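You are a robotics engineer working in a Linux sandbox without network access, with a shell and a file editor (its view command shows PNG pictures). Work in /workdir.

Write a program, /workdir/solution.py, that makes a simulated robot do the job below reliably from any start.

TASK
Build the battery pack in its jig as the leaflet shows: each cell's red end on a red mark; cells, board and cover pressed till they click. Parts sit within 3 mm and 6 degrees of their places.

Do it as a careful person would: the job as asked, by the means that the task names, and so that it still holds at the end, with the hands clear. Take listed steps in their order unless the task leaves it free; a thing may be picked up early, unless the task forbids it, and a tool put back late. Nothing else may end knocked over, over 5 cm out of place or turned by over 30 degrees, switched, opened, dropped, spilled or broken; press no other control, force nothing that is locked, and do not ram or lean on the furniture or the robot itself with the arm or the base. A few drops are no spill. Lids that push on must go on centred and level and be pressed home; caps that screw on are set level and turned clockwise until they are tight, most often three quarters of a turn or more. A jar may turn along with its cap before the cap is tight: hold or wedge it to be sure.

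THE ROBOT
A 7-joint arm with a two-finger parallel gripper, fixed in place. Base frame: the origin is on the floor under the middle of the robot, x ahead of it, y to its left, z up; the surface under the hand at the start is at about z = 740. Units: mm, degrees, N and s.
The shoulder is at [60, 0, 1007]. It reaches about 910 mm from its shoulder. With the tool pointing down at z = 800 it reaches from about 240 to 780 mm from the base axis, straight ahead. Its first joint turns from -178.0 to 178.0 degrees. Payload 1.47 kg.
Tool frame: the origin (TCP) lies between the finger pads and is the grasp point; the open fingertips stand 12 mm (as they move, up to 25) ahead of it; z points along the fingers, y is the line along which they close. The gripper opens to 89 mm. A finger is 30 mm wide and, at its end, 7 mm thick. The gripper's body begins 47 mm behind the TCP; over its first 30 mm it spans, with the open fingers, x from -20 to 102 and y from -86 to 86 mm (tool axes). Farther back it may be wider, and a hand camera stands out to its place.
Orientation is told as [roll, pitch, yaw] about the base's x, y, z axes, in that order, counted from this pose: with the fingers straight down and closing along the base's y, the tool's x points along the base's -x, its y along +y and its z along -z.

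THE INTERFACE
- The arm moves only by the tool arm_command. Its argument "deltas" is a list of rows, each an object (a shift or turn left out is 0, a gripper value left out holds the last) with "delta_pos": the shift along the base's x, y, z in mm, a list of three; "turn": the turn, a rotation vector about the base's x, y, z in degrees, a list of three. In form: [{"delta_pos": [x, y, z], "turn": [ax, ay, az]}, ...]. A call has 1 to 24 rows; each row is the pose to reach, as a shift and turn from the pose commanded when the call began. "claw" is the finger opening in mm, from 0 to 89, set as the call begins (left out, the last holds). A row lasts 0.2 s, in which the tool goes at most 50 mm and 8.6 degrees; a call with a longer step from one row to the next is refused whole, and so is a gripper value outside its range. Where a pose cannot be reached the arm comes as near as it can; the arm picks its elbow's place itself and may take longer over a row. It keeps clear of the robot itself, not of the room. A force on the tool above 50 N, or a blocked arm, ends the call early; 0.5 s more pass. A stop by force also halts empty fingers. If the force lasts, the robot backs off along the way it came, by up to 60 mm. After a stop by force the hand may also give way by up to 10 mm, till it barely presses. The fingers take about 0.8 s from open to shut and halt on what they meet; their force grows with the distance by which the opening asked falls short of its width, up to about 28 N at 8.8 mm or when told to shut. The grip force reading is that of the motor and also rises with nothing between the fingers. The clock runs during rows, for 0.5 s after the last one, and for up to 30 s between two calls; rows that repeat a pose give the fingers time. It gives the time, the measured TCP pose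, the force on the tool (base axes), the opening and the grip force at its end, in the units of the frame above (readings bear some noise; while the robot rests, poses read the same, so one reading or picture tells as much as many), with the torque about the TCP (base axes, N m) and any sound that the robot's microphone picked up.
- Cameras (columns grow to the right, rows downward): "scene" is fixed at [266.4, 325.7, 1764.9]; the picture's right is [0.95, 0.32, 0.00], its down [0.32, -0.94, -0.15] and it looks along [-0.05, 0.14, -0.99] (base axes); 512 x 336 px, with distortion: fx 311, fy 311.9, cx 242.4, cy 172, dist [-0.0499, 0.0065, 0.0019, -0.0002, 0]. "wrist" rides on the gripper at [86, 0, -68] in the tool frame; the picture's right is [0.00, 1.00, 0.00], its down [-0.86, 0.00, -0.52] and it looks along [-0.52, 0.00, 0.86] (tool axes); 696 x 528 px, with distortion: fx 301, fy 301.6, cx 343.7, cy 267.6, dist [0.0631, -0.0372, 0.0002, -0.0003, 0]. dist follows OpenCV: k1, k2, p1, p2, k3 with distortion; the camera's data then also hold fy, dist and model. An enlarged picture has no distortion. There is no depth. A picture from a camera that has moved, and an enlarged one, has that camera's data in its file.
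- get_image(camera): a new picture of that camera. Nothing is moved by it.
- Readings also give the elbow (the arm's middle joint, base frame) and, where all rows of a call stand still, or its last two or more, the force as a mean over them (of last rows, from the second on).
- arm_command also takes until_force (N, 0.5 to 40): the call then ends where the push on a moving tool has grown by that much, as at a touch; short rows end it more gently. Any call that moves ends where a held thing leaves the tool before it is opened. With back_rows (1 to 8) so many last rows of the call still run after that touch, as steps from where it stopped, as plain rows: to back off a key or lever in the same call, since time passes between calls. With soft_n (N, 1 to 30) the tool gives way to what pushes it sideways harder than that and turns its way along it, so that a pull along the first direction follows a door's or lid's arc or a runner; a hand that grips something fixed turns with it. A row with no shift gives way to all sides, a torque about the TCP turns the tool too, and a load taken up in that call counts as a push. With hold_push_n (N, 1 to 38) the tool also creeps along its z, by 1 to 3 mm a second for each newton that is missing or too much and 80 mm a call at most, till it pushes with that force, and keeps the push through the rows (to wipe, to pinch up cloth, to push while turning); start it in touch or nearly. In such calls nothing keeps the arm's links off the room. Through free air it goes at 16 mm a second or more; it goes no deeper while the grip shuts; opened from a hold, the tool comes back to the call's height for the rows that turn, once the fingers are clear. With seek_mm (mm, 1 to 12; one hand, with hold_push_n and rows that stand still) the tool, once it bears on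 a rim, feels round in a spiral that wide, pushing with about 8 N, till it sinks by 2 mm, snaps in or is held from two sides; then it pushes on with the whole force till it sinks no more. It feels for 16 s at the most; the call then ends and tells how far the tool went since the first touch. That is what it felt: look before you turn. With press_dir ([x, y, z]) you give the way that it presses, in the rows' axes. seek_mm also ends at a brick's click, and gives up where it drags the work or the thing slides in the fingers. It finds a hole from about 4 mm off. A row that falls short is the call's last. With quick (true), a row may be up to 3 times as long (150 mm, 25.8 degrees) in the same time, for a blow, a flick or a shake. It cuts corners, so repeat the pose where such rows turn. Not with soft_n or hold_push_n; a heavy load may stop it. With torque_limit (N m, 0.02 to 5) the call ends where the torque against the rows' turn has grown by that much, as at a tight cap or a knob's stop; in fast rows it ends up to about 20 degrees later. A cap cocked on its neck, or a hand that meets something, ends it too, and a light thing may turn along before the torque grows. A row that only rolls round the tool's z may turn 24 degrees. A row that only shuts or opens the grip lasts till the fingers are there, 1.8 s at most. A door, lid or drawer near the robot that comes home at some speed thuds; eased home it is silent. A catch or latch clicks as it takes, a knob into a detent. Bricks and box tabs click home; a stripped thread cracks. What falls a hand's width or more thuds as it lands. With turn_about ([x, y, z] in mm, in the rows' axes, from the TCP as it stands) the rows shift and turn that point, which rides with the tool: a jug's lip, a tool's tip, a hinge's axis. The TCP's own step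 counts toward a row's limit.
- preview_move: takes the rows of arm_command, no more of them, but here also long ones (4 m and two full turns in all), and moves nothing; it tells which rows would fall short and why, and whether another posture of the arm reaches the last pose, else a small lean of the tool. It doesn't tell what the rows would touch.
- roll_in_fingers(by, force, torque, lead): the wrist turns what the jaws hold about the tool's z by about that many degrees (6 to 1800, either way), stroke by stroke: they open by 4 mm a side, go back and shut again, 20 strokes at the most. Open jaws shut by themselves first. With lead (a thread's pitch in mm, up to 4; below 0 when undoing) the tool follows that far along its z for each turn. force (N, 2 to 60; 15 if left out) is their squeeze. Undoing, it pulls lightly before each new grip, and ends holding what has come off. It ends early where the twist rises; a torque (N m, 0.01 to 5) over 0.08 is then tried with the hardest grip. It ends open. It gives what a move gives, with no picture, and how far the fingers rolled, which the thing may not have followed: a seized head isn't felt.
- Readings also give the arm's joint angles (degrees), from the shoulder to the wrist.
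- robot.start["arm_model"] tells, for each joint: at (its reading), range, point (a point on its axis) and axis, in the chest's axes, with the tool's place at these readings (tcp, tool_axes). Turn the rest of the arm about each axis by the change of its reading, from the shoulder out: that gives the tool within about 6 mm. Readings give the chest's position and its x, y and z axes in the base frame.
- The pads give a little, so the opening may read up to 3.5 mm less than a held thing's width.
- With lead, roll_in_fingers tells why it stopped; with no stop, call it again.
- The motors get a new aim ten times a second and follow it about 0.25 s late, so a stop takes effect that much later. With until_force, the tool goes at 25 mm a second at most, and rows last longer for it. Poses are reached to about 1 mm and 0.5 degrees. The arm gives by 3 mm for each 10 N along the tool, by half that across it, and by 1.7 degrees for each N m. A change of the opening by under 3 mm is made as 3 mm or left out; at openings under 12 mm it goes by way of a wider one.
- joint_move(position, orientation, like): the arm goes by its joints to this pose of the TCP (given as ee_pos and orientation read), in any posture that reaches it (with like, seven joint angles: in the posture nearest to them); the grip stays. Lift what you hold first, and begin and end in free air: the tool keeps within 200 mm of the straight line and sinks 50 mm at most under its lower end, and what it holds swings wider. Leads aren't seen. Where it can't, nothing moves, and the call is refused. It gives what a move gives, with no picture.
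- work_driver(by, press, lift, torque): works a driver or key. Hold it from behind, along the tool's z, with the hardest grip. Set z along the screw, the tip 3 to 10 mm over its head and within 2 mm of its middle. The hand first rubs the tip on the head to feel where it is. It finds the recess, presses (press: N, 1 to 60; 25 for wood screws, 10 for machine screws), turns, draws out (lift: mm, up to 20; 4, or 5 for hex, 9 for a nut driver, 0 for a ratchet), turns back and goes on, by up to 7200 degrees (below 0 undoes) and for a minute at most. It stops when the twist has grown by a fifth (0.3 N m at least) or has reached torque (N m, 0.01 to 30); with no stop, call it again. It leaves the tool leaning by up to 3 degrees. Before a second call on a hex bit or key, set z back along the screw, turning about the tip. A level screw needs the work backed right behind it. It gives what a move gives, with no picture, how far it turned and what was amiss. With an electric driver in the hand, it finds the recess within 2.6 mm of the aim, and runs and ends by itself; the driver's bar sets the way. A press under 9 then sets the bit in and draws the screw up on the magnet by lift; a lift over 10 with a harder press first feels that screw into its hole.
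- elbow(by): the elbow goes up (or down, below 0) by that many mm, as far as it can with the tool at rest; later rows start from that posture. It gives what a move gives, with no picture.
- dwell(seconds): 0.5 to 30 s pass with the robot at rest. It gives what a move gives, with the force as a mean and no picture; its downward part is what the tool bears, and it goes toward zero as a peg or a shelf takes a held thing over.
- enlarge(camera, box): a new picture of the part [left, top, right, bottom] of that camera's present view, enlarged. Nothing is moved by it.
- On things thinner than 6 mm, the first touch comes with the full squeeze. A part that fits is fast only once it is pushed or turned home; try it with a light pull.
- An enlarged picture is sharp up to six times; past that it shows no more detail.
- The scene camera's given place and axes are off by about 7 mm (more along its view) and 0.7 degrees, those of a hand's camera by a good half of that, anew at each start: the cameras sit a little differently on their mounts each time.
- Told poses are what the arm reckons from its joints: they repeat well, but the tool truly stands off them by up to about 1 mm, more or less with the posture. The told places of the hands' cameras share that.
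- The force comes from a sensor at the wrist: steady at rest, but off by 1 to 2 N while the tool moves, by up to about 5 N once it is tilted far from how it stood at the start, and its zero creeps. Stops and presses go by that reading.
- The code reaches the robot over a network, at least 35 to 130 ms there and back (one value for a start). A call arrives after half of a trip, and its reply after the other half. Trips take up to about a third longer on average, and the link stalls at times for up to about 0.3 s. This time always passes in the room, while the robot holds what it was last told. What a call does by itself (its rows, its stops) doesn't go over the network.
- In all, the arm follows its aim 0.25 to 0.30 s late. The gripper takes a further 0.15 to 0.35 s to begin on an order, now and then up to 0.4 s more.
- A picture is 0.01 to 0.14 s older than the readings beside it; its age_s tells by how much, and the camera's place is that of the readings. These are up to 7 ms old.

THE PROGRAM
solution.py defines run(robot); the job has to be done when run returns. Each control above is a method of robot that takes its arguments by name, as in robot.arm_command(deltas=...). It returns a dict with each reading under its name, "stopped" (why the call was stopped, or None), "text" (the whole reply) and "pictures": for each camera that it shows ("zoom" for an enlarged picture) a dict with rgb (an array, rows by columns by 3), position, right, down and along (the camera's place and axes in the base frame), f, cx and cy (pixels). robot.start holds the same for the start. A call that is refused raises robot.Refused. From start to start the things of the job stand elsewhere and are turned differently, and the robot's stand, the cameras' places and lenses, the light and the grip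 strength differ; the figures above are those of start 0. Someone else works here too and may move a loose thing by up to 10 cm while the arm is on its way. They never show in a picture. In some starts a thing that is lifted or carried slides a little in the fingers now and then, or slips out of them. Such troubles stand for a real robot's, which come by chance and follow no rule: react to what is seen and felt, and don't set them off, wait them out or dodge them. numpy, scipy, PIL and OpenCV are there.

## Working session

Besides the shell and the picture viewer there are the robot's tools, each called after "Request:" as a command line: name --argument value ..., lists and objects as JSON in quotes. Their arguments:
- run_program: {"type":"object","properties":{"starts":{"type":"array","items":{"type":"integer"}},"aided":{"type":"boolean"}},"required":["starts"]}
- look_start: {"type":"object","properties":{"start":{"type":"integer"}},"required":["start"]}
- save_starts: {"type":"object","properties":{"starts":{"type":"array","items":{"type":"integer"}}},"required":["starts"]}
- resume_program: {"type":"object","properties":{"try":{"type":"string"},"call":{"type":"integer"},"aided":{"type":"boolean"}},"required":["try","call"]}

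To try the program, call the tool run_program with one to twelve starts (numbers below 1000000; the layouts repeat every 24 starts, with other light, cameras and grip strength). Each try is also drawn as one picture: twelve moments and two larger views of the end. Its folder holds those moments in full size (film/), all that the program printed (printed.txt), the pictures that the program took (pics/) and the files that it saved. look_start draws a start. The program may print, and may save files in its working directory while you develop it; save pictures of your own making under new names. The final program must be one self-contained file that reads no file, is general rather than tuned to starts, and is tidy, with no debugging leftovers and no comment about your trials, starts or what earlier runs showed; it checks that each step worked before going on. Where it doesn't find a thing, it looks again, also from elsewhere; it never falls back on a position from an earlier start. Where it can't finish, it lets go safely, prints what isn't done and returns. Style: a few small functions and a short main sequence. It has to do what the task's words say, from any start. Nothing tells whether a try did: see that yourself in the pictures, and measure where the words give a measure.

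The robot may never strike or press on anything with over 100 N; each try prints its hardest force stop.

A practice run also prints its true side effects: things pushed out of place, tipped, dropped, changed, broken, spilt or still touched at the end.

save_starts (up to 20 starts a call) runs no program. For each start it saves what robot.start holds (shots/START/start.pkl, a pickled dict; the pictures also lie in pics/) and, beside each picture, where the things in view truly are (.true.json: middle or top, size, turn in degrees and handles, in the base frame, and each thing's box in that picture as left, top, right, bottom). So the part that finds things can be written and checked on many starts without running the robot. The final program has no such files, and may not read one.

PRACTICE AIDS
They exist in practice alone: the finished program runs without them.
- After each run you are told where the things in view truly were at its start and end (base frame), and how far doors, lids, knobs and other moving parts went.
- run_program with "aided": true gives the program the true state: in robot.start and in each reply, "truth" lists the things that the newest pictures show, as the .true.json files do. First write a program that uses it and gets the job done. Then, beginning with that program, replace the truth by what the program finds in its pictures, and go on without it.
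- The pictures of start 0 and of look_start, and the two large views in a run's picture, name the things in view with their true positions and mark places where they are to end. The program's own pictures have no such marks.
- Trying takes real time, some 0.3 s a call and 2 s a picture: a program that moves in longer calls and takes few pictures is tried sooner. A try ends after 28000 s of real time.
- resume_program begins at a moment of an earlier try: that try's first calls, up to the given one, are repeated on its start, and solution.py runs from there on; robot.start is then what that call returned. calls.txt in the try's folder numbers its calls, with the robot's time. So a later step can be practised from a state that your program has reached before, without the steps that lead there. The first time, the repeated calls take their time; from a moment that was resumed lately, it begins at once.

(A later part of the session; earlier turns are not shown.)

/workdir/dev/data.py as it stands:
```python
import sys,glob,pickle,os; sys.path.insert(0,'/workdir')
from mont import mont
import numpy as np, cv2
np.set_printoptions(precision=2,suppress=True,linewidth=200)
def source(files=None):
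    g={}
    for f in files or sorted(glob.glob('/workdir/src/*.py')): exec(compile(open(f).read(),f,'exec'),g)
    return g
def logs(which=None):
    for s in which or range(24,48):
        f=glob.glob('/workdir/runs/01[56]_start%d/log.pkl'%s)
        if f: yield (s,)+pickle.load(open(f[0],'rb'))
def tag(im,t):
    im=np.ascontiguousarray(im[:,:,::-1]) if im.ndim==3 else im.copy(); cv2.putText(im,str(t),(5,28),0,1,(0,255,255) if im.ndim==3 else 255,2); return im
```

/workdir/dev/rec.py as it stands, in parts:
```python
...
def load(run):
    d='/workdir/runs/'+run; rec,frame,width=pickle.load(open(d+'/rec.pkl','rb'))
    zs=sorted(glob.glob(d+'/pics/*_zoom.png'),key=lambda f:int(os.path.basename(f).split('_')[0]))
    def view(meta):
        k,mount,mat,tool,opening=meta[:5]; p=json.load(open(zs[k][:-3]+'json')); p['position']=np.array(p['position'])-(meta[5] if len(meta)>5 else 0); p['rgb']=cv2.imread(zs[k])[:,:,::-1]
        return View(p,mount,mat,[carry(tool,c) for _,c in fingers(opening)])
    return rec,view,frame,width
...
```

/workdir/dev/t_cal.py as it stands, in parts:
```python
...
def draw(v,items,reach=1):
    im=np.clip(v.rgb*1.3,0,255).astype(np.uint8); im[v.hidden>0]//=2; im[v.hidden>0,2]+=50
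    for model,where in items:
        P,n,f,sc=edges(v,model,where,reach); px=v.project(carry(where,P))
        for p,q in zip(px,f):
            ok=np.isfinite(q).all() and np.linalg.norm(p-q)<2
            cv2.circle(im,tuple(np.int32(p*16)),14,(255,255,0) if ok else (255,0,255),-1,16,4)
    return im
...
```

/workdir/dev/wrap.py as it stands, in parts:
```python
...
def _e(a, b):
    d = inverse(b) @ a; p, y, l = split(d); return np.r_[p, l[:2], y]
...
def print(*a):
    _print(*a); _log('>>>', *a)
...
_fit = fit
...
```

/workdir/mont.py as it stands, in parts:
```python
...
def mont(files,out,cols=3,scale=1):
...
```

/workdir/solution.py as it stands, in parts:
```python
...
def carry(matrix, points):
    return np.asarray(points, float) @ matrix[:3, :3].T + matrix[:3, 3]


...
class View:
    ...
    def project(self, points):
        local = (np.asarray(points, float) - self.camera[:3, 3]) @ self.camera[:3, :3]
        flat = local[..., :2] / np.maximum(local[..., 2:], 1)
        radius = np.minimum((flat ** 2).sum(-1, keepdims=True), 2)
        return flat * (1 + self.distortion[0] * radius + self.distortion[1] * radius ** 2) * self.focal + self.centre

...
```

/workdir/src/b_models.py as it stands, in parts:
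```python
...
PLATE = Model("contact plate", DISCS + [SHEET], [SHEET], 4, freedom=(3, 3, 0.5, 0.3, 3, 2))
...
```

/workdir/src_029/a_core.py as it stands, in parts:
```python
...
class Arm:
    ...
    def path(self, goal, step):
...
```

```bash
cd /workdir; cat src/f_job.py; cat mk.sh mkd.sh mkf.sh; ls dev
```

```text
# ---------------------------------------------------------------- the job

STEPS = ([(SHELL, shift())] + [(PLATE, shift(x, 0, 2.5)) for x in SLOTS] + [(CELL, shift(x, y, 11.3)) for x, y in BAYS]
         + [(BOARD, shift(z=20.5)), (COVER, shift(z=11))])
PRESS_SPOTS = {CELL: (0, 0, 9.1), BOARD: (14, 0, 13), COVER: (-20, 0, 15)}
ASIDE = ((0, 0), (0, 0), (0.6, 0.4), (-0.6, -0.4), (0.6, -0.4), (-0.6, 0.4), (1.3, 0), (-1.3, 0), (0, 1), (0, -1))
PERCHES = {JIG: [pose((x, 43, 0), 90) for x in (0, 28, -28, 55, -55)],
           COVER: [pose((x, 25.5, 15), 90) for x in (0, 45, -45, 85, -85)] + [shift(109.5, 0, 15)]}
LIFTS = {SHELL: (0, 10), PLATE: (), FALLEN: (0, 7, 14, 20, 26), CELL: (0, 8, 18), BOARD: (0, 4, 8, 13, 30),
         TUMBLED: (), COVER: (0, 22)}


@dataclass
class Load:
    """A thing in the hand: where it came from, how it was gripped, and its pose in the tool's frame."""
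    model: Model
    origin: np.ndarray
    grasp: Grasp
    hold: np.ndarray


def places(bench, model, seat):
    """The poses in which a part is rightly seated."""
    return [bench.pack @ seat @ pose(yaw=yaw) for yaw in (ACROSS if model is PLATE else (0,))]


def plan(bench, model, where, seat, failed, limit=BARRED, near=None):
    """The cost of the best grasp for a thing, and that grasp; None if none costs less than the limit."""
    points, best = bench.obstacles(where), (limit, None)
    if model is FALLEN:
        points = points[carry(inverse(where), points)[:, 2] > 2.5]
    for grasp in sorted(GRASPS[model], key=lambda grasp: grasp.cost):
        if grasp.cost >= best[0]:
            break
        tool = where @ grasp.tool
        cost = grasp.cost + 40 * bench.doubts(model, where)
        cost += 0 if near is None else min(apart(tool, near)[1] / 15, 1.5)
        cost += sum(5 * np.exp(-sum(apart(tool, other)) / 8) for other in failed)
        cost += 1.5 * max(3 - grasp.clearance(carry(inverse(tool), points)), 0) ** 2
        if cost < best[0]:
            cost += max(bench.strain(at, grasp.opening) for at in (tool, backed(tool, 24), tucked(backed(tool, 100))))
        if cost < best[0] and grasp.direct:
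            cost += min(6, *(bench.strain(place @ inverse(grasp.hold), grasp.width + 9)
                             for place in places(bench, model, seat)))
        if cost < best[0]:
            best = cost, grasp
    return best


def choose(bench, model, poses, seat, failed):
    """The pose of the thing that is easiest to take, and the grasp for it."""
    limit, choice = BARRED, None
    for where in poses:
        cost, grasp = plan(bench, model, where, seat, failed, limit)
        if grasp:
            limit, choice = cost, (where, grasp)
    if choice is None:
        raise Trouble(f"no {model.name} is in sight and in reach")
    return choice


def examine(bench, model, where, grasp):
    """Measures a thing from two places over its grasp; the hand ends at the lower one."""
    tool, views = where @ grasp.tool, bench.glimpses.pop(model, [])
    aside = min((tucked(backed(tool, 100) @ shift(y=55 * side)) for side in SIDES),
                key=lambda look: bench.strain(look, grasp.opening) - bench.room(look, grasp.opening) / 1000)
    bench.travel(aside, claw=grasp.opening)
    views.append(bench.view_of(model, where, 22))
    bench.arm.move(tucked(backed(tool, 45)), settle=2)
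    views.append(bench.view_of(model, where, 22))
    found, share = bench.locate(views, model, where, LIFTS[model])
    if share < (0.38 if model is FALLEN else 0.45) or bench.is_built(model, found):
        bench.mistaken.append((model, where))
        raise Trouble(f"the {model.name} is not where it was seen")
    return bench.update(model, where, found)


def shut(bench, model, where, grasp):
    """Shuts the fingers on a thing, which becomes the hand's load."""
    arm = bench.arm
    arm.grip(max(grasp.width - 11, 0))
    if not -2.5 < arm.opening - grasp.width < 1.5:
        arm.grip(grasp.opening)
        raise Trouble(f"the fingers did not shut on the {model.name}")
    bench.forget(model, where)
    x, _, z = carry(inverse(arm.tool), (where @ grasp.tool)[:3, 3])
    bench.load = Load(model, where, grasp, shift(x, 0, z) @ grasp.hold)


def take(bench, model, poses, seat, failed):
    """Chooses one of the things at these poses, measures it and grips it."""
    arm = bench.arm
    where, grasp = choose(bench, model, poses, seat, failed)
    looked = where @ grasp.tool
    try:
        where = examine(bench, model, where, grasp)
        grasp = plan(bench, model, where, seat, failed, near=looked)[1] or grasp
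    finally:
        failed.append(where @ grasp.tool)
    tool = where @ grasp.tool
    if max(apart(tool, looked)) > 15:
        bench.travel(backed(tool, 100), claw=grasp.opening)
    arm.move(backed(tool, 24), 15, settle=1, claw=grasp.opening)
    if arm.touch(tool, 5) and apart(arm.tool, tool)[0] > 2:
        raise Trouble(f"the fingers met something at the {model.name}")
    shut(bench, model, where, grasp)


def check_hold(bench):
    """Corrects the load's pose in the hand where a picture shows that it has slid."""
    load, tool = bench.load, bench.arm.tool
    expected = tool @ load.hold
    view = bench.view_of(load.model, expected, 10)
    seen, share = fit([view], load.model, expected, (4, 1, 2, 0.5, 6, 0.5), (6, 4, 2, 1, 0.7))
    distance, angle = apart(seen, expected)
    if share > 0.4 and (distance > {CELL: 0, BOARD: 2.5}.get(load.model, 1.6) or angle > 3):
        load.hold = inverse(tool) @ seen


def lower(bench, goal, depth):
    """Lowers the hand from over the goal till it touches something or is so far below the goal."""
    bench.arm.move(shift(z=22) @ goal, 15)
    bench.arm.touch(shift(z=-depth) @ goal, 3, 1.5)


def let_go(bench):
    bench.arm.grip(bench.load.grasp.width + 9)
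    bench.load = None
    bench.arm.move(shift(z=28) @ bench.arm.aim, 14)


def put_down(bench, where):
    model, goal = bench.load.model, where @ inverse(bench.load.hold)
    bench.travel(raised(goal, CARRY_Z))
    lower(bench, goal, 2)
    let_go(bench)
    bench.things.append((model, where))
    return where


def free_spot(bench):
    """The pose on the shell's tray that leaves the load farthest from all else and is easy to reach."""
    model = bench.load.model

    def crowding(where):
        points = carry(inverse(where), bench.obstacles(where))
        gaps = np.abs(points[points[:, 2] > 5, :2]) - model.size[:2]
        return bench.strain(where @ inverse(bench.load.hold), 72) - gaps.max(axis=1).min(initial=25)

    spots = [level(at, BENCH_Z + 4) @ pose((x, y, 0), yaw) for at in bench.poses(SHELL_TRAY)
             for x in ((0,) if model in (SHELL, COVER) else (0, 45, -45)) for y in (44, -44) for yaw in ACROSS]
    if not spots:
        raise Trouble(f"there is no place to lay the {model.name} down")
    return min(spots, key=crowding) @ shift(z=-model.corners[:, 2].min())


def empty_hand(bench):
    """Lays down what is still in the hand."""
    load = bench.load
    if load and abs(bench.arm.opening - load.grasp.width) < 3:
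        bench.straighten()
        put_down(bench, load.origin if load.model is PLATE else free_spot(bench))
    elif load:
        bench.load, bench.lost_at = None, bench.arm.tool


def fetch(bench, model, poses, seat, failed):
    """Takes one of the things; if it can only be had awkwardly, it is laid down and taken anew."""
    take(bench, model, poses, seat, failed)
    if not bench.load.grasp.direct:
        take(bench, model, [put_down(bench, free_spot(bench))], seat, [])


def low_reach(bench, support, where):
    """How hard it is for the hand laid low to take a plate that lies there on the support."""
    tool = where @ LAID_LOW.tool
    x, y, z = carry(inverse(tool), bench.obstacles(support, 400)).T
    underside = np.interp(z, [-150, -85, -46, -44], [-48, -38, -20, -15])
    gap = np.max([z - 25, underside - x, np.abs(y) - 52 + z / 2], axis=0).min()
    return (bench.strain(tool, LAID_LOW.opening) + 1.5 * max(3 - gap, 0) ** 2 + max(240 - stretch(tool), 0) / 5
            + abs(bench.arm.twist_to(tool)[1]) / 12)


def perch(bench):
    """The pose over an edge of the jig or the cover in which a plate is best reached by the hand laid low."""
    options = [(model, at, pose(yaw=end) @ spot) for model, spots in PERCHES.items()
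               for at, end, spot in product(bench.poses(model), ACROSS, spots)]
    bench.straighten()
    for model, at, spot in sorted(options, key=lambda option: low_reach(bench, option[1], option[1] @ option[2])):
        if low_reach(bench, at, at @ spot) < 100 and bench.arm.reaches(at @ spot @ LAID_LOW.tool):
            return (at if model is JIG else examine(bench, model, at, GRASPS[model][0])) @ spot
    raise Trouble("there is no place to stand a plate up")


def stand_up(bench, fallen, failed):
    """Lays a fallen plate over an edge, takes it there with the hand laid low, and stands it on the shell's tray."""
    arm, flat = bench.arm, perch(bench)
    low = flat @ LAID_LOW.tool
    fetch(bench, FALLEN, [fallen], shift(), failed)
    where = min((flat @ pose(yaw=yaw) for yaw in ACROSS), key=lambda at: apart(at @ inverse(bench.load.hold), low)[1])
    bench.forget(FALLEN, put_down(bench, where))
    bench.rise()
    arm.move(raised(low, CARRY_Z), claw=LAID_LOW.opening)
    lower(bench, low, 0)
    shut(bench, FALLEN, flat, LAID_LOW)
    load = bench.load = Load(PLATE, None, LAID_LOW, bench.load.hold @ TOPPLED)
    load.origin = free_spot(bench)
    bench.rise()
    arm.move(tucked(raised(flat @ inverse(load.hold), CARRY_Z)))
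    return put_down(bench, load.origin)


def next_plate(bench, failed):
    """Where the next plate stands: in its socket or, if it has left that, where it was found or stood up."""
    bench.expect_plates()
    in_socket = bench.poses(PLATE)[:1]
    found = bench.find_lost(FALLEN) if any(bench.doubts(PLATE, where) for where in in_socket) else None
    if found is None:
        return in_socket
    if abs(found[2, 0]) < 0.9:
        return [stand_up(bench, found, failed)]
    return [found @ pose(yaw=180 * (found[2, 0] < 0)) @ TOPPLED]


def tipping_pose(bench, tipped):
    """The hand's pose, given in the board's frame, at the freest place on the mat where it can be taken."""
    points = bench.obstacles(bench.frame, 900)
    points, options = points[points[:, 2] > BENCH_Z + 5], []
    for x, y, yaw in product(range(-550, -100, 25), range(100, 420, 25), range(0, 360, 45)):
        where = bench.frame @ pose((x, y, 14), yaw)
        tool = where @ tipped
        if stretch(tool) > 330 and not any(covers(JIG, bench.jig, tool @ shift(at, 0, -50), 55) for at in (0, 90)):
            gaps = np.abs(carry(inverse(where @ pose(WAIST)), points)[:, :2]) - (79, 10)
            twist = abs(bench.arm.twist_to(tool)[1])
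            options.append((bench.strain(tool, 40) + twist / 40 - min(gaps.max(axis=1).min(), 25), tool))
    for _, tool in sorted(options, key=lambda option: option[0])[:20]:
        if bench.arm.reaches(tool):
            return tool
    raise Trouble("there is no place to turn the board over")


def tip_over(bench, tumbled, failed):
    """Brings the board a step nearer to lying face up.

    From its back it tips off the cover's edge; from its side it is leant over in the open, if the grasp allows that.
    """
    on_back = tumbled[2, 1] < -0.7
    cover = examine(bench, COVER, *choose(bench, COVER, bench.poses(COVER), shift(), [])) if on_back else None
    take(bench, TUMBLED, [tumbled], shift(), failed)
    bench.rise()
    to_tool = inverse(bench.load.hold)
    if on_back:
        spot = free_spot(bench)
        brink = min((cover @ pose(yaw=yaw) @ shift(0, 31, 21.5) for yaw in ACROSS), key=lambda at: apart(at, spot)[0])
        goal = brink @ inverse(pose(WAIST)) @ to_tool
    else:
        goal = tipping_pose(bench, pose(lean=(58 * bench.load.grasp.direct, 0, 0)) @ to_tool)
    bench.travel(raised(goal, CARRY_Z))
    lower(bench, goal, 14)
    bench.arm.grip(50)
    bench.load, bench.lost_at = None, goal


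def next_board(bench, failed):
    """Where the board lies face up; if it is not seen so, it is searched for and tipped over."""
    seen = bench.poses(BOARD)
    for _ in range(5 * all(bench.doubts(BOARD, where) for where in seen)):
        found = bench.find_lost(TUMBLED)
        if found is None:
            break
        bench.things = [(kind, where) for kind, where in bench.things if kind is not BOARD]
        if found[2, 1] > 0.7:
            return [found @ ON_EDGE]
        tip_over(bench, found, failed)
    return seen


def insert(bench, seat):
    """Lowers the load into its seat and lets go; tries a little aside where it bears on a rim."""
    load = bench.load
    goals = [place @ inverse(load.hold) for place in places(bench, load.model, seat)]
    place = bench.easiest(goals, load.grasp.width + 9)[0] @ load.hold
    rest = max(11 - seat[2, 3] - load.grasp.low, 0) if bench.built else 0
    for x, y in ASIDE:
        bench.travel(raised(place @ inverse(load.hold), CARRY_Z))
        check_hold(bench)
        lower(bench, place @ shift(x, y) @ inverse(load.hold), -rest - 0.5 if rest > 0.5 else 1.5)
        if (bench.arm.tool @ load.hold - place)[2, 3] < rest + (2.6 if load.model is BOARD else 3):
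            return let_go(bench)
    raise Trouble(f"the {load.model.name} does not go into its seat")


def press(bench, model, place, snaps):
    """Presses a seated part with the shut fingers, harder and harder, till it clicks."""
    arm = bench.arm
    goal = min((place @ pose(PRESS_SPOTS[model], yaw) @ shift(z=fingertip(0)) @ DOWNWARD for yaw in ACROSS),
               key=lambda tool: apart(tool, arm.aim)[1])
    arm.move(shift(z=12) @ goal, 15, settle=3, claw=0)
    arm.touch(shift(z=-6) @ goal, 3, 1.5)
    if abs((arm.tool - goal)[2, 3]) > 4:
        raise Trouble(f"the {model.name} does not lie in its seat")
    for force in (8, 12, 16, 20, 26, 32, 38):
        if arm.snaps == snaps:
            arm.command([{"delta_pos": [0, 0, 0]}] * 6, hold_push_n=force)
    arm.aim = arm.tool
    arm.follow([shift(z=height) @ arm.aim for height in (8, 20, 32)])
    arm.aim = arm.tool
    if arm.snaps == snaps:
        raise Trouble(f"the {model.name} did not click")


def sits(bench, model, seat):
    """Looks closely, from either end if need be, whether the part lies in its seat."""
    place = bench.pack @ seat
    shown = (RIDGE if model is PLATE else model).among([(kind, inverse(seat) @ at) for kind, at in bench.built[1:]])
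    looks = [level(place, place[2, 3] + 85) @ pose(yaw=yaw) @ DOWNWARD for yaw in ACROSS]
    for look in bench.easiest(looks, 89):
        bench.travel(look, claw=89)
        seen, share = fit([bench.view_of(model, place, 12)], shown, place, (2, 2, 0.5, 0.5, 2, 2), (3, 2, 1, 0.7))
        distance, angle = apart(seen, place)
        if share > 0.37 and distance < (2 if model is PLATE else 2.8) and angle < 5:
            return True
    return False


def candidates(bench, model, failed):
    """The poses of the parts of this kind that can be taken next."""
    finder = {PLATE: next_plate, BOARD: next_board}.get(model)
    return finder(bench, failed) if finder else bench.poses(model)


def build(bench, model, seat, tries=9):
    """Does one step of the leaflet; after any trouble it looks at the whole bench anew and goes on from there."""
    failed, snaps = [], bench.arm.snaps
    for attempt in range(tries):
        try:
            if attempt:
                empty_hand(bench)
                bench.straighten()
                bench.survey()
            bench.inspect()
            if not (failed and sits(bench, model, seat)):
                fetch(bench, model, candidates(bench, model, failed), seat, failed)
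                insert(bench, seat)
            if model in PRESS_SPOTS and bench.arm.snaps == snaps:
                press(bench, model, bench.pack @ seat, snaps)
            if not sits(bench, model, seat):
                raise Trouble(f"the {model.name} is not seen in its seat")
            bench.built.append((model, seat))
            return
        except (Trouble, bench.arm.robot.Refused) as trouble:
            print("Trouble:", trouble)
    raise Trouble(f"the {model.name} could not be put in")


def prepare(bench, tries=4):
    """Finds the mat and the things on it, and calibrates the hand's camera."""
    for _ in range(tries):
        try:
            bench.take_bearings()
            bench.survey()
            bench.calibrate()
            bench.survey()
            return
        except (Trouble, bench.arm.robot.Refused) as trouble:
            print("Trouble:", trouble)
    raise Trouble("the work place could not be made out")


def withdraw(bench):
    """Lays down what is still held, if need be right under the hand, and lifts the hand clear."""
    arm = bench.arm
    with suppress(Trouble, arm.robot.Refused):
        empty_hand(bench)
    with suppress(Trouble, arm.robot.Refused):
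        if bench.load:
            arm.touch(raised(arm.aim, BENCH_Z), 3)
            let_go(bench)
        bench.rise()


def run(robot):
    bench = Bench(Arm(robot))
    try:
        prepare(bench)
        for model, seat in STEPS:
            build(bench, model, seat)
        print("The battery pack is built.")
    except Trouble:
        withdraw(bench)
        print("Not done:", ", ".join(model.name for model, _ in STEPS[len(bench.built):]))
#!/bin/sh
cd /workdir && cat src/*.py dev/wrap.py > solution.py && python -c "import solution"
#!/bin/sh
# usage: mkd.sh when steps seed
cd /workdir && cat src/*.py dev/wrap.py dev/drop2.py > solution.py && echo "WHEN, SEED = $1, $3; STEPS = [STEPS[k] for k in $2]" >> solution.py && python -c "import solution"
#!/bin/sh
cd /workdir && cat src/*.py dev/wrap.py dev/flip.py > solution.py && echo "SEED = $1" >> solution.py && python -c "import solution"
base.py
base2.py
bench.py
cal.pkl
cal1.py
collect.py
data.py
dd.py
drop.py
drop2.py
ed.py
flip.py
g2.pkl
grid.py
h0.npy
holds.py
lb.sh
lg.sh
lp.sh
ov.py
probe.py
rec.py
showlog.py
sum.py
t17.py
t18.py
t18b.py
t18c.py
t30.py
t31.py
t40.py
t41.py
t42.py
t_bar.py
t_cal.py
t_cell.py
t_cls.py
t_fall.py
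t_fall2.py
t_fall3.py
t_feas.py
t_g.py
t_g2.py
t_lay.py
t_lay2.py
t_near.py
t_perch.py
t_perch2.py
t_perch3.py
t_plan.py
t_res.py
t_show.py
t_spine.py
t_sur.py
t_y.py
t_y2.py
t_y3.py
truths.py
wrap.py
```

```bash
cd /workdir; cat dev/wrap.py dev/drop2.py dev/ov.py dev/ed.py dev/lp.sh; grep -h "top of a plate" runs/034_start*/log.txt | head -60
```

```text
# ================= DEV WRAPPER
import time as _time, pickle as _pickle
np.set_printoptions(precision=1, suppress=True, linewidth=200)
_B = {}
def _e(a, b):
    d = inverse(b) @ a; p, y, l = split(d); return np.r_[p, l[:2], y]
def _bp(w):
    p, y, l = split(inverse(_B['b'].frame) @ w); return np.r_[p, l[:2], y]
def _j(b):
    e = np.array(b.arm.reading['elbow']); w = carry(b.arm.tool, (0, 0, -247)); n = np.cross(UP, w - SHOULDER); n /= np.linalg.norm(n)
    return 'J%s el %.0f' % (np.round(b.arm.reading['joint angles']).astype(int).tolist(), (e - SHOULDER) @ n)
def _log(*a):
    _print('%5.0f #%d' % (_B['b'].arm.reading['t'], _B['n']), *a, file=_F, flush=True)
_print = print
_F = None
def print(*a):
    _print(*a); _log('>>>', *a)
_init = Bench.__init__
def _i(self, arm):
    _init(self, arm); _B['b'] = self; _B['n'] = 0; _B['rec'] = []
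    class R:
        Refused = arm.robot.Refused
        def __init__(s, r): s.r = r
        def __getattr__(s, k):
            f = getattr(s.r, k)
            def g(**kw):
                _B['n'] += 1
                out = f(**kw)
                if out.get('heard') or (out.get('stopped') and 'until_force' not in kw): _log('   HEARD/STOP', out.get('heard'), out.get('stopped'), np.array(out.get('force')), out.get('joint angles'))
                _B.setdefault('J', []).append((_B['n'], k, out.get('joint angles'), out.get('elbow'), out.get('ee_pos')))
                return out
            return g
    arm.robot = R(arm.robot)
Bench.__init__ = _i
_fit = fit
def fit(views, model, guess, freedom, reaches=(4, 2, 1, 0.7)):
    r = _fit(views, model, guess, freedom, reaches); _B['fit'] = (r[1], _e(r[0], guess)); return r
def _wrap(name, after, owner=None):
    f = getattr(owner, name) if owner else globals()[name]
    def g(*a, **k):
        r = f(*a, **k); after(r, *a, **k); return r
    setattr(owner, name, g) if owner else globals().__setitem__(name, g)
_wrap('survey', lambda r, b: _log('survey', ' | '.join('%s %s' % (m.name, np.round(_bp(w)[[0, 1, 2, 5]]).astype(int)) for m, w in b.things if m is not PLATE)), Bench)
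_wrap('calibrate', lambda r, b: _log('mount', _e(b.mount, np.eye(4)), 'bias', np.mean(b.offsets, axis=0)), Bench)
_wrap('locate', lambda r, b, v, m, g, *a: _log('  locate', m.name, 'share %.2f' % r[1], _bp(r[0]), 'moved', _e(r[0], g)) if m.name != 'jig' or r[1] < .7 or apart(r[0], g)[0] > .6 else 0, Bench)
_wrap('inspect', lambda r, b: _log('  inspect play', np.round(_e(b.play, np.eye(4))[[0, 1, 5]], 2).tolist(), 'share %.2f' % _B['fit'][0], _j(b)), Bench)
_wrap('shut', lambda r, b, m, w, g: _log('  took', m.name, 'w %.1f' % b.arm.opening, 'cost %.1f' % g.cost, 'direct' if g.direct else 'STAGE', _e(g.tool @ DOWNWARD, np.eye(4)), 'dev', (b.load.hold - g.hold)[:3, 3], 'room %.0f stretch %.0f' % (b.room(b.arm.tool, g.opening), stretch(b.arm.tool)), 'F', np.array(b.arm.reading['force']), _j(b)))
_wrap('check_hold', lambda r, b: _log('  hold', b.load.model.name, 'share %.2f' % _B['fit'][0], _B['fit'][1], 'w %.1f' % b.arm.opening, 'SLID' if max(abs(_B['fit'][1][[0, 2, 4]]) - [2, 2, 3]) > 0 else ''))
_wrap('find_lost', lambda r, b, m: _log('  find_lost', None if r is None else (_bp(r), np.round(r[2, :3], 2).tolist())), Bench)
_wrap('straighten', lambda r, b: _log('  straighten', _j(b)), Bench)
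_wrap('reaches', lambda r, a, g: r or _log('  NOREACH', _bp(g @ DOWNWARD), _j(_B['b'])), Arm)
_wrap('tip_over', lambda r, b, *a: _log('  tipped', _bp(b.lost_at)))
_wrap('perch', lambda r, b: _log('  perch', _bp(r)))
_wrap('touch', lambda r, a, g, *k: _log('  touch', r, 'tool-goal', a.tool[:3, 3] - g[:3, 3], 'z %.1f' % a.tool[2, 3], 'F', np.array(a.reading['force'])) if r or len(k) > 1 else 0, Arm)
_wrap('sits', lambda r, b, m, s: _log('sits', r, m.name, 'share %.2f' % _B['fit'][0], _B['fit'][1]))

_view = Bench.view
def _v(self, points):
    v = _view(self, points); v.k = _B['k'] = _B.get('k', -1) + 1
    v.meta = (v.k, self.mount, self.mat, self.arm.tool, self.arm.opening, np.mean(self.offsets, axis=0)); return v
Bench.view = _v
_fit2 = fit
def fit(views, model, guess, freedom, reaches=(4, 2, 1, 0.7)):
    r = _fit2(views, model, guess, freedom, reaches)
    import sys
    _B['rec'].append(dict(by=sys._getframe(1).f_code.co_name, n=_B['n'], views=[v.meta for v in views], name=model.name, guess=guess, freedom=freedom, reaches=reaches, result=r, built=[(m.name, s) for m, s in _B['b'].built])); return r
_run = run
def run(robot):
    global _F
    _F = open('log.txt', 'w')
    try: _run(robot)
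    finally: _pickle.dump((_B['rec'], _B['b'].frame, _B['b'].width), open('rec.pkl', 'wb')); _pickle.dump(_B['J'], open('joints.pkl', 'wb'))

# ============ recovery practice: let go of things on the way
_insert = insert
_rng = None
def insert(bench, seat):
    global _rng
    arm, load = bench.arm, bench.load
    if _rng is None: _rng = np.random.default_rng(int(abs(arm.robot.r.start['ee_pos'][0] * 100) + np.sum(arm.robot.r.start['pictures']['scene']['rgb'][::40, ::40])) + SEED)
    key = len(bench.built)
    if key in WHEN and key not in _B.setdefault('dropped', []):
        _B['dropped'].append(key)
        place = min(places(bench, load.model, seat), key=lambda at: bench.strain(at @ inverse(load.hold), 60))
        arm.move(raised(arm.aim, CARRY_Z), 15)
        P = arm.path(raised(place @ inverse(load.hold), CARRY_Z), 35); frac = min(_rng.uniform(0.05, 1.2), 1); n = int(len(P) * frac)
        w = load.grasp.width + 11
        stopped = arm.follow(P[:max(n - 2, 1)])
        if stopped: raise Trouble('natural ' + stopped)
        arm.follow(P[max(n - 2, 1):n + 2] or [arm.aim], claw=w)
        arm.robot.dwell(seconds=1.5); arm.grip(load.grasp.width - 11)
        raise Trouble('TEST DROP at %.2f' % frac)
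    return _insert(bench, seat)
from rec import *
ims=[]
for a in sys.argv[2:]:
    run,n,name=a.split(':'); rec,view,frame,width=load(run)
    rs=[r for r in rec if r['n']==int(n) and r['name'].startswith(name) and r['by']!='pick_out']
    ims+=overlay(max(rs,key=lambda r:r['result'][1]),view)
mont(ims,'/workdir/pics/a.png',int(sys.argv[1]),2.1/int(sys.argv[1]))
def sub(f,a,b):
    f='/workdir/src/'+f; s=open(f).read(); assert s.count(a)==1,(f,a,s.count(a)); open(f,'w').write(s.replace(a,b))
#!/bin/sh
# lp.sh dir [from-call] : recovery-only lines
grep -E "Trouble|find_lost|perch|fallen|locate contact|took contact|Not done" /workdir/runs/$1/log.txt | awk -v n=${2:-0} '{k=substr($2,2)+0; if(k>=n) print}' | sed -E 's/ F \[.*//; s/^ *[0-9]+ //; s/ +/ /g; s/>>> Trouble:/!!/; s/ moved.*//; s/ dev \[[^]]*\]//; s/contact plate/P/; s/fallen plate/F/; s/array//; s/a move was stopped: stopped in row [0-9]+: //; s/; the commanded.*//' | cut -c1-120 | head -${3:-60}
```

```bash
cd /workdir; cat dev/rec.py; grep -h "sits .* contact" runs/03[0-4]_start*/log.txt runs/02[5-9]_start*/log.txt runs/043*/log.txt | awk '{print $4, $8}' | sort | uniq -c | sort -k2,2 -k3,3n | awk '{printf "%s:%s x%s  ", $2,$3,$1}'; echo; grep -h "sits .* contact" runs/043_start13/log.txt
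```

```text
import sys,json; sys.path.insert(0,'/workdir/dev')
from t_cal import *
MODELS={m.name:m for m in list(globals().values()) if isinstance(m,Model)}
def load(run):
    d='/workdir/runs/'+run; rec,frame,width=pickle.load(open(d+'/rec.pkl','rb'))
    zs=sorted(glob.glob(d+'/pics/*_zoom.png'),key=lambda f:int(os.path.basename(f).split('_')[0]))
    def view(meta):
        k,mount,mat,tool,opening=meta[:5]; p=json.load(open(zs[k][:-3]+'json')); p['position']=np.array(p['position'])-(meta[5] if len(meta)>5 else 0); p['rgb']=cv2.imread(zs[k])[:,:,::-1]
        return View(p,mount,mat,[carry(tool,c) for _,c in fingers(opening)])
    return rec,view,frame,width
def model_of(r):
    m=MODELS[r['name']]; b=[(MODELS[n],s) for n,s in r['built']]
    if r['by'] in('inspect',): return m.among(b[1:])
    if r['name']=='jig' and r['by']!='pick_out': return m.among(b)
    return m
def overlay(r,view,where=None):
    return [tag(draw(view(v),[(model_of(r),r['result'][0] if where is None else where)]),'#%d %s %.2f'%(r['n'],r['by'][:8],r['result'][1])) for v in r['views']]
if __name__=='__main__':
    rec,view,frame,width=load(sys.argv[1]); ims=[]
    for a in sys.argv[2:]:
        n,_,name=a.partition(':'); rs=[r for r in rec if r['n']==int(n) and r['name'].startswith(name) and r['by']!='pick_out']
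        ims+=overlay(max(rs,key=lambda r:r['result'][1]),view)
    mont(ims,'/workdir/pics/a.png',3 if len(ims)>4 else 2,.95)
False:0.00 x129  False:0.22 x4  False:0.24 x1  True:0.37 x1  True:0.41 x1  True:0.46 x1  True:0.48 x12  True:0.50 x11  True:0.52 x16  True:0.54 x5  True:0.56 x4  True:0.57 x1  True:0.59 x1  True:0.61 x3  True:0.63 x1  True:0.65 x2  True:0.67 x2  True:0.70 x2  True:0.74 x2  True:0.76 x2  True:0.78 x6  True:0.80 x6  True:0.81 x6  True:0.83 x3  True:0.85 x3  True:0.87 x5  True:0.89 x5  True:0.91 x4  True:0.93 x1  True:0.94 x2  True:0.96 x1  True:0.98 x2  
  118 #104 sits True contact plate share 0.48 [-0.2  0.6 -0.  -0.  -0.   0.3]
  119 #108 sits True contact plate share 0.41 [-1.   0.3 -0.  -0.  -0.3  0.1]
  167 #149 sits False contact plate share 0.00 [-0.  0.  0.  0. -0. -0.]
  203 #181 sits False contact plate share 0.00 [ 0.  0.  0.  0.  0. -0.]
  286 #247 sits False contact plate share 0.00 [-0.  0.  0. -0. -0.  0.]
  368 #316 sits False contact plate share 0.00 [ 0.  0.  0. -0. -0. -0.]
  448 #380 sits False contact plate share 0.00 [ 0.  0.  0.  0. -0.  0.]
  572 #468 sits True contact plate share 0.91 [-0.9  0.   0.  -0.  -0.4 -0.1]
  619 #509 sits False contact plate share 0.00 [ 0.  0.  0. -0.  0.  0.]
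  651 #540 sits False contact plate share 0.00 [ 0.  0.  0. -0.  0. -0.]
  751 #618 sits False contact plate share 0.00 [ 0. -0.  0.  0.  0.  0.]
  894 #718 sits False contact plate share 0.00 [ 0. -0.  0.  0. -0. -0.]
  965 #786 sits True contact plate share 0.87 [-0.6 -0.   0.   0.  -0.3  0. ]
  992 #812 sits True contact plate share 0.87 [ 0.2 -0.2  0.   0.   0.2 -0.2]
```

```bash
cd /workdir; ./mk.sh; cat > dev/t_sit.py <<'EOF'
from rec import *
import glob,os
for run in sorted(glob.glob('/workdir/runs/034_start*'))+sorted(glob.glob('/workdir/runs/043_start*'))+sorted(glob.glob('/workdir/runs/029_start*')):
    run=os.path.basename(run)
    try: rec,view,frame,width=load(run)
    except Exception as e: continue
    out=[]
    for r in rec:
        if r['by']=='sits' and r['name']=='top of a plate':
            v=[view(m) for m in r['views']]; place=r['guess']
            seen,share=_fit(v,PLATE,place,(2,2,2,0.5,2,2),(3,2,1,0.7))
            e=_e(seen,place)
            if r['result'][1]>0 or share>0: out.append('%.2f/%.2f(%.1f %.1f %.1f)'%(r['result'][1],share,*e[:3]))
    print(run,' '.join(out))
EOF
cd dev; head -20 t_cal.py; sed -i 's/^import glob,os/import glob,os\nfrom solution import _fit,_e/' t_sit.py; python t_sit.py
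```

```text
import sys,time; sys.path.insert(0,'/workdir/dev')
from data import *
globals().update(source())
def toolof(r):
    T=shift(*r['ee_pos']); T[:3,:3]=Rotation.from_euler('xyz',r['orientation'],degrees=True).as_matrix(); return T@DOWNWARD
def mk(e,mount=np.eye(4),mat=MAT):
    T=toolof(e[1]); return View(e[0],mount,mat,[carry(T,c) for _,c in fingers(e[1]["gripper_width"])])
def matof(L):
    v=View(L['over'][0]); return np.median(np.log(v.rgb+4)[v.mat_pixels()],axis=0)
def draw(v,items,reach=1):
    im=np.clip(v.rgb*1.3,0,255).astype(np.uint8); im[v.hidden>0]//=2; im[v.hidden>0,2]+=50
    for model,where in items:
        P,n,f,sc=edges(v,model,where,reach); px=v.project(carry(where,P))
        for p,q in zip(px,f):
            ok=np.isfinite(q).all() and np.linalg.norm(p-q)<2
            cv2.circle(im,tuple(np.int32(p*16)),14,(255,255,0) if ok else (255,0,255),-1,16,4)
    return im
def tr(T,name,dz=0): return [pose(np.array(t['centre'])+[0,0,dz],t['yaw']) for t in T if t['name']==name]
def err(a,b): d=inverse(b)@a; p,y,l=split(d); return np.r_[p,l[:2],y]
if __name__=='__main__':
034_start48 0.78/1.00(-0.6 0.3 0.5) 0.48/1.00(-0.4 -0.0 0.5) 0.50/1.00(-0.4 0.4 0.5) 0.52/1.00(-0.6 0.5 0.8)
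034_start49 0.70/1.00(1.0 -1.8 -0.2) 0.50/1.00(-0.3 -0.0 0.0) 0.52/1.00(-0.2 0.1 0.0) 0.52/1.00(-0.5 0.8 0.2)
034_start50 0.48/1.00(0.2 0.5 0.2) 0.65/1.00(-0.2 0.1 0.2) 0.67/1.00(-0.5 0.3 0.0) 0.81/1.00(-0.2 0.1 0.2)
034_start51 0.22/0.00(-0.0 0.0 0.0)
034_start52 0.94/1.00(-0.0 -0.2 0.4) 0.50/1.00(-0.1 0.2 0.0) 0.78/1.00(-0.4 0.4 -0.0) 0.52/1.00(-0.1 0.8 0.1)
034_start53 0.78/1.00(-0.5 -0.3 0.3) 0.78/1.00(-0.0 0.4 0.4) 0.52/1.00(-0.2 -0.1 0.4) 0.52/1.00(-0.6 0.4 0.2)
034_start54 0.98/1.00(-0.3 -0.1 0.4) 0.89/1.00(0.1 -0.0 0.1) 0.89/1.00(-0.0 0.1 0.0) 0.89/1.00(-0.0 -0.2 0.2)
034_start55 
034_start56 
034_start57 0.48/0.99(-0.1 0.2 0.5) 0.54/1.00(-0.0 0.1 0.5) 0.56/1.00(-0.2 -0.0 0.3) 0.83/1.00(-0.4 0.3 0.3)
034_start58 0.94/1.00(0.0 -0.2 0.3) 0.85/1.00(-0.0 0.0 0.2) 0.61/1.00(-0.1 -0.2 0.2) 0.54/1.00(0.2 -0.2 0.0)
034_start59 0.81/1.00(-0.5 0.3 0.3) 0.52/1.00(-0.3 0.0 0.1) 0.48/1.00(-0.8 0.0 0.3) 0.59/1.00(0.2 0.5 0.7)
043_start13 0.48/0.54(1.5 -0.0 1.2) 0.41/0.56(1.4 -0.0 1.2) 0.91/1.00(-0.5 -0.1 0.5) 0.87/0.61(-0.2 0.4 -0.7) 0.87/1.00(-0.3 -0.2 0.4)
043_start20 0.83/0.53(-0.2 -0.1 -0.4) 0.70/0.67(0.2 -0.0 -0.2) 0.81/1.00(-0.4 0.6 0.5) 0.65/1.00(0.3 0.2 0.5)
043_start22 0.48/1.00(-0.3 0.6 0.5) 0.26/0.00(0.0 0.0 0.0) 0.22/0.00(-0.0 -0.0 0.0)
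043_start4 0.22/0.00(0.0 -0.0 -0.0) 0.22/0.00(0.0 0.0 0.0) 0.22/0.00(0.0 -0.0 -0.0) 0.89/0.51(0.1 -0.3 -0.5)
043_start7 0.22/0.00(-0.0 0.0 0.0) 0.24/0.00(0.0 0.0 0.0) 0.85/0.65(0.1 -0.2 -0.9) 0.52/1.00(-0.4 0.1 0.3) 0.50/0.62(-0.0 0.2 -0.7) 0.54/1.00(-0.1 0.5 0.5)
043_start9 0.17/0.00(0.0 0.0 0.0) 0.00/0.17(1.7 0.4 -1.2) 0.00/0.18(1.7 0.4 -1.2) 0.80/1.00(-0.2 0.2 0.1) 0.61/1.00(0.2 -0.3 0.1) 0.91/0.58(0.1 0.3 -0.6) 0.54/1.00(-0.3 0.1 0.3)
029_start17 0.48/1.00(-0.2 0.1 0.5) 0.83/1.00(0.0 0.3 0.6) 0.48/1.00(-0.0 0.2 0.6) 0.52/1.00(-0.5 0.9 0.2)
029_start18 0.74/0.99(0.0 0.8 0.2) 0.78/1.00(-0.0 -0.0 0.3) 0.50/1.00(-0.3 -0.1 0.1) 0.54/1.00(0.2 0.1 0.4)
029_start19 0.50/1.00(-0.3 -0.0 0.3) 0.52/1.00(0.5 0.2 0.4) 0.80/1.00(0.0 0.2 0.4) 0.52/1.00(-0.1 -0.1 0.3)
029_start20 0.81/1.00(-0.1 0.2 0.2) 0.91/1.00(-0.0 0.2 0.3) 0.80/1.00(-0.2 0.2 0.2) 0.81/1.00(0.0 0.3 0.3)
029_start21 0.57/1.00(-0.2 0.5 0.5) 0.50/1.00(0.1 0.3 0.2) 0.48/1.00(-0.1 0.8 0.1) 0.52/1.00(-0.2 0.5 0.3)
029_start22 0.48/1.00(0.0 0.3 0.6) 0.76/1.00(0.2 0.6 0.4) 0.48/1.00(0.3 0.1 0.6) 0.52/1.00(0.2 0.1 0.4)
029_start23 0.50/1.00(0.2 -0.1 0.4) 0.50/1.00(0.0 0.2 0.4) 0.56/1.00(0.2 -0.1 0.3) 0.52/1.00(0.5 -0.4 0.5)
029_start24 0.48/1.00(-0.5 0.1 0.5) 0.50/1.00(-0.3 0.2 0.4) 0.50/1.00(-0.7 -0.0 0.2) 0.52/1.00(-0.4 0.1 0.3)
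029_start25 0.91/1.00(-0.3 -0.2 0.3) 0.67/1.00(0.8 0.1 0.5) 0.76/1.00(0.2 -0.0 0.1) 0.56/1.00(0.2 0.3 0.3)
029_start26 0.78/1.00(-0.2 -0.5 0.5) 0.80/1.00(-0.7 0.1 0.6) 0.74/1.00(-0.4 0.7 0.4) 0.61/1.00(-0.2 0.1 0.2)
029_start27 0.85/1.00(0.5 0.4 0.4) 0.81/1.00(-0.1 0.2 0.6) 0.63/1.00(-0.1 0.1 0.7) 0.56/1.00(-0.7 0.3 0.4)
029_start28 
```

```bash
cd /workdir/dev; cat > t_sit2.py <<'EOF'
from rec import *
from solution import _fit,_e
ims=[]
for run in ['043_start13','043_start20','043_start7']:
    rec,view,frame,width=load(run)
    for r in rec:
        if r['by']=='sits' and r['name']=='top of a plate' and r['result'][1]>0.4:
            v=[view(m) for m in r['views']]; place=r['guess']
            seen,share=_fit(v,PLATE,place,(2,2,2,0.5,2,2),(3,2,1,0.7))
            ims.append(tag(draw(v[0],[(PLATE,seen)]),'%s %d %.2f'%(run[4:],r['n'],share)))
mont(ims[1:10],'/workdir/pics/a.png',3,.7)
EOF
python t_sit2.py
```

```text
(no output)
```

View /workdir/pics/a.png

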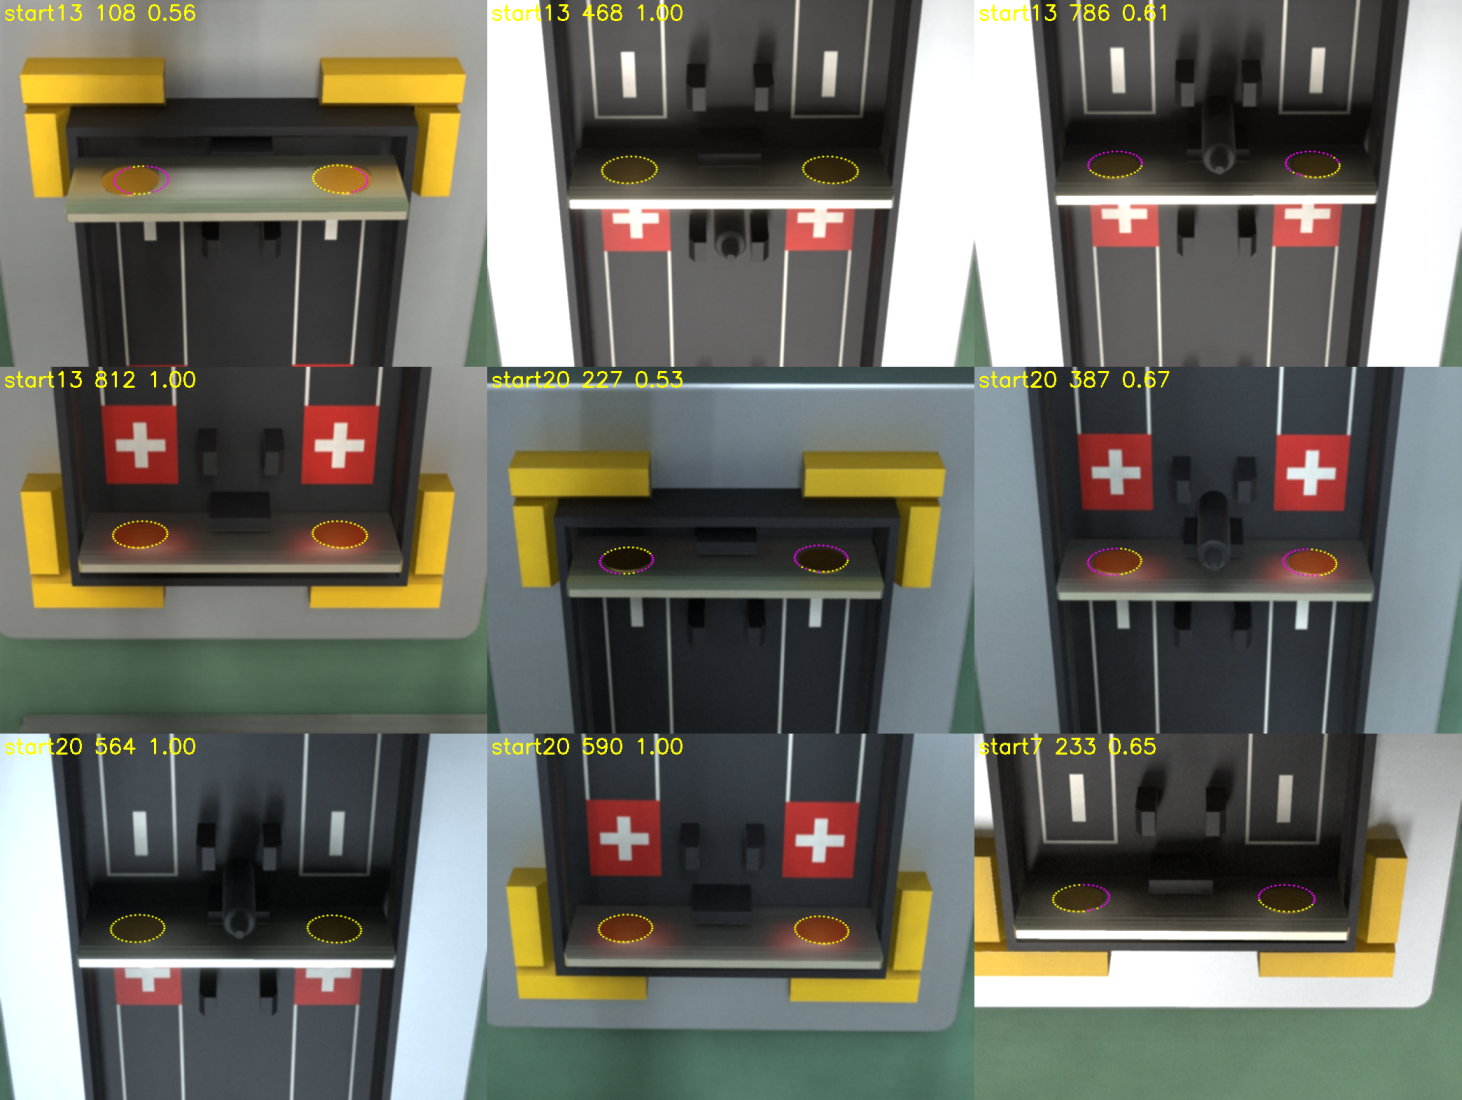

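```bash
cd /workdir; ls runs/043_start20 | head; cd dev; cat > t_sit3.py <<'EOF'
from rec import *
from solution import _fit,_e
ims=[]
for run,n in [('043_start13',786),('043_start13',468),('043_start20',387),('043_start20',590),('043_start20',227),('043_start7',233)]:
    rec,view,frame,width=load(run)
    for r in rec:
        if r['by']=='sits' and r['name']=='top of a plate' and r['n']==n:
            v=[view(m) for m in r['views']]; place=r['guess']
            seen,share=_fit(v,PLATE,place,(2,2,2,0.5,2,2),(3,2,1,0.7))
            im=draw(v[0],[(PLATE,seen)]); c=np.int32(v[0].project(carry(seen,(0,0,8.8))))
            im=np.clip((im/255.)**.6*255,0,255).astype(np.uint8)
            ims.append(tag(cv2.resize(im[max(c[1]-70,0):c[1]+70,c[0]-260:c[0]+260],None,fx=1.5,fy=1.5),'%s %d %.2f'%(run[4:],r['n'],share)))
cv2.imwrite('/workdir/pics/a.png',np.vstack([np.hstack(ims[i:i+2]) for i in (0,2,4)])[:,:,::-1])
EOF
python t_sit3.py
```

```text
calls.txt
film
film.png
joints.pkl
log.txt
pics
printed.txt
rec.pkl
solution.py
```

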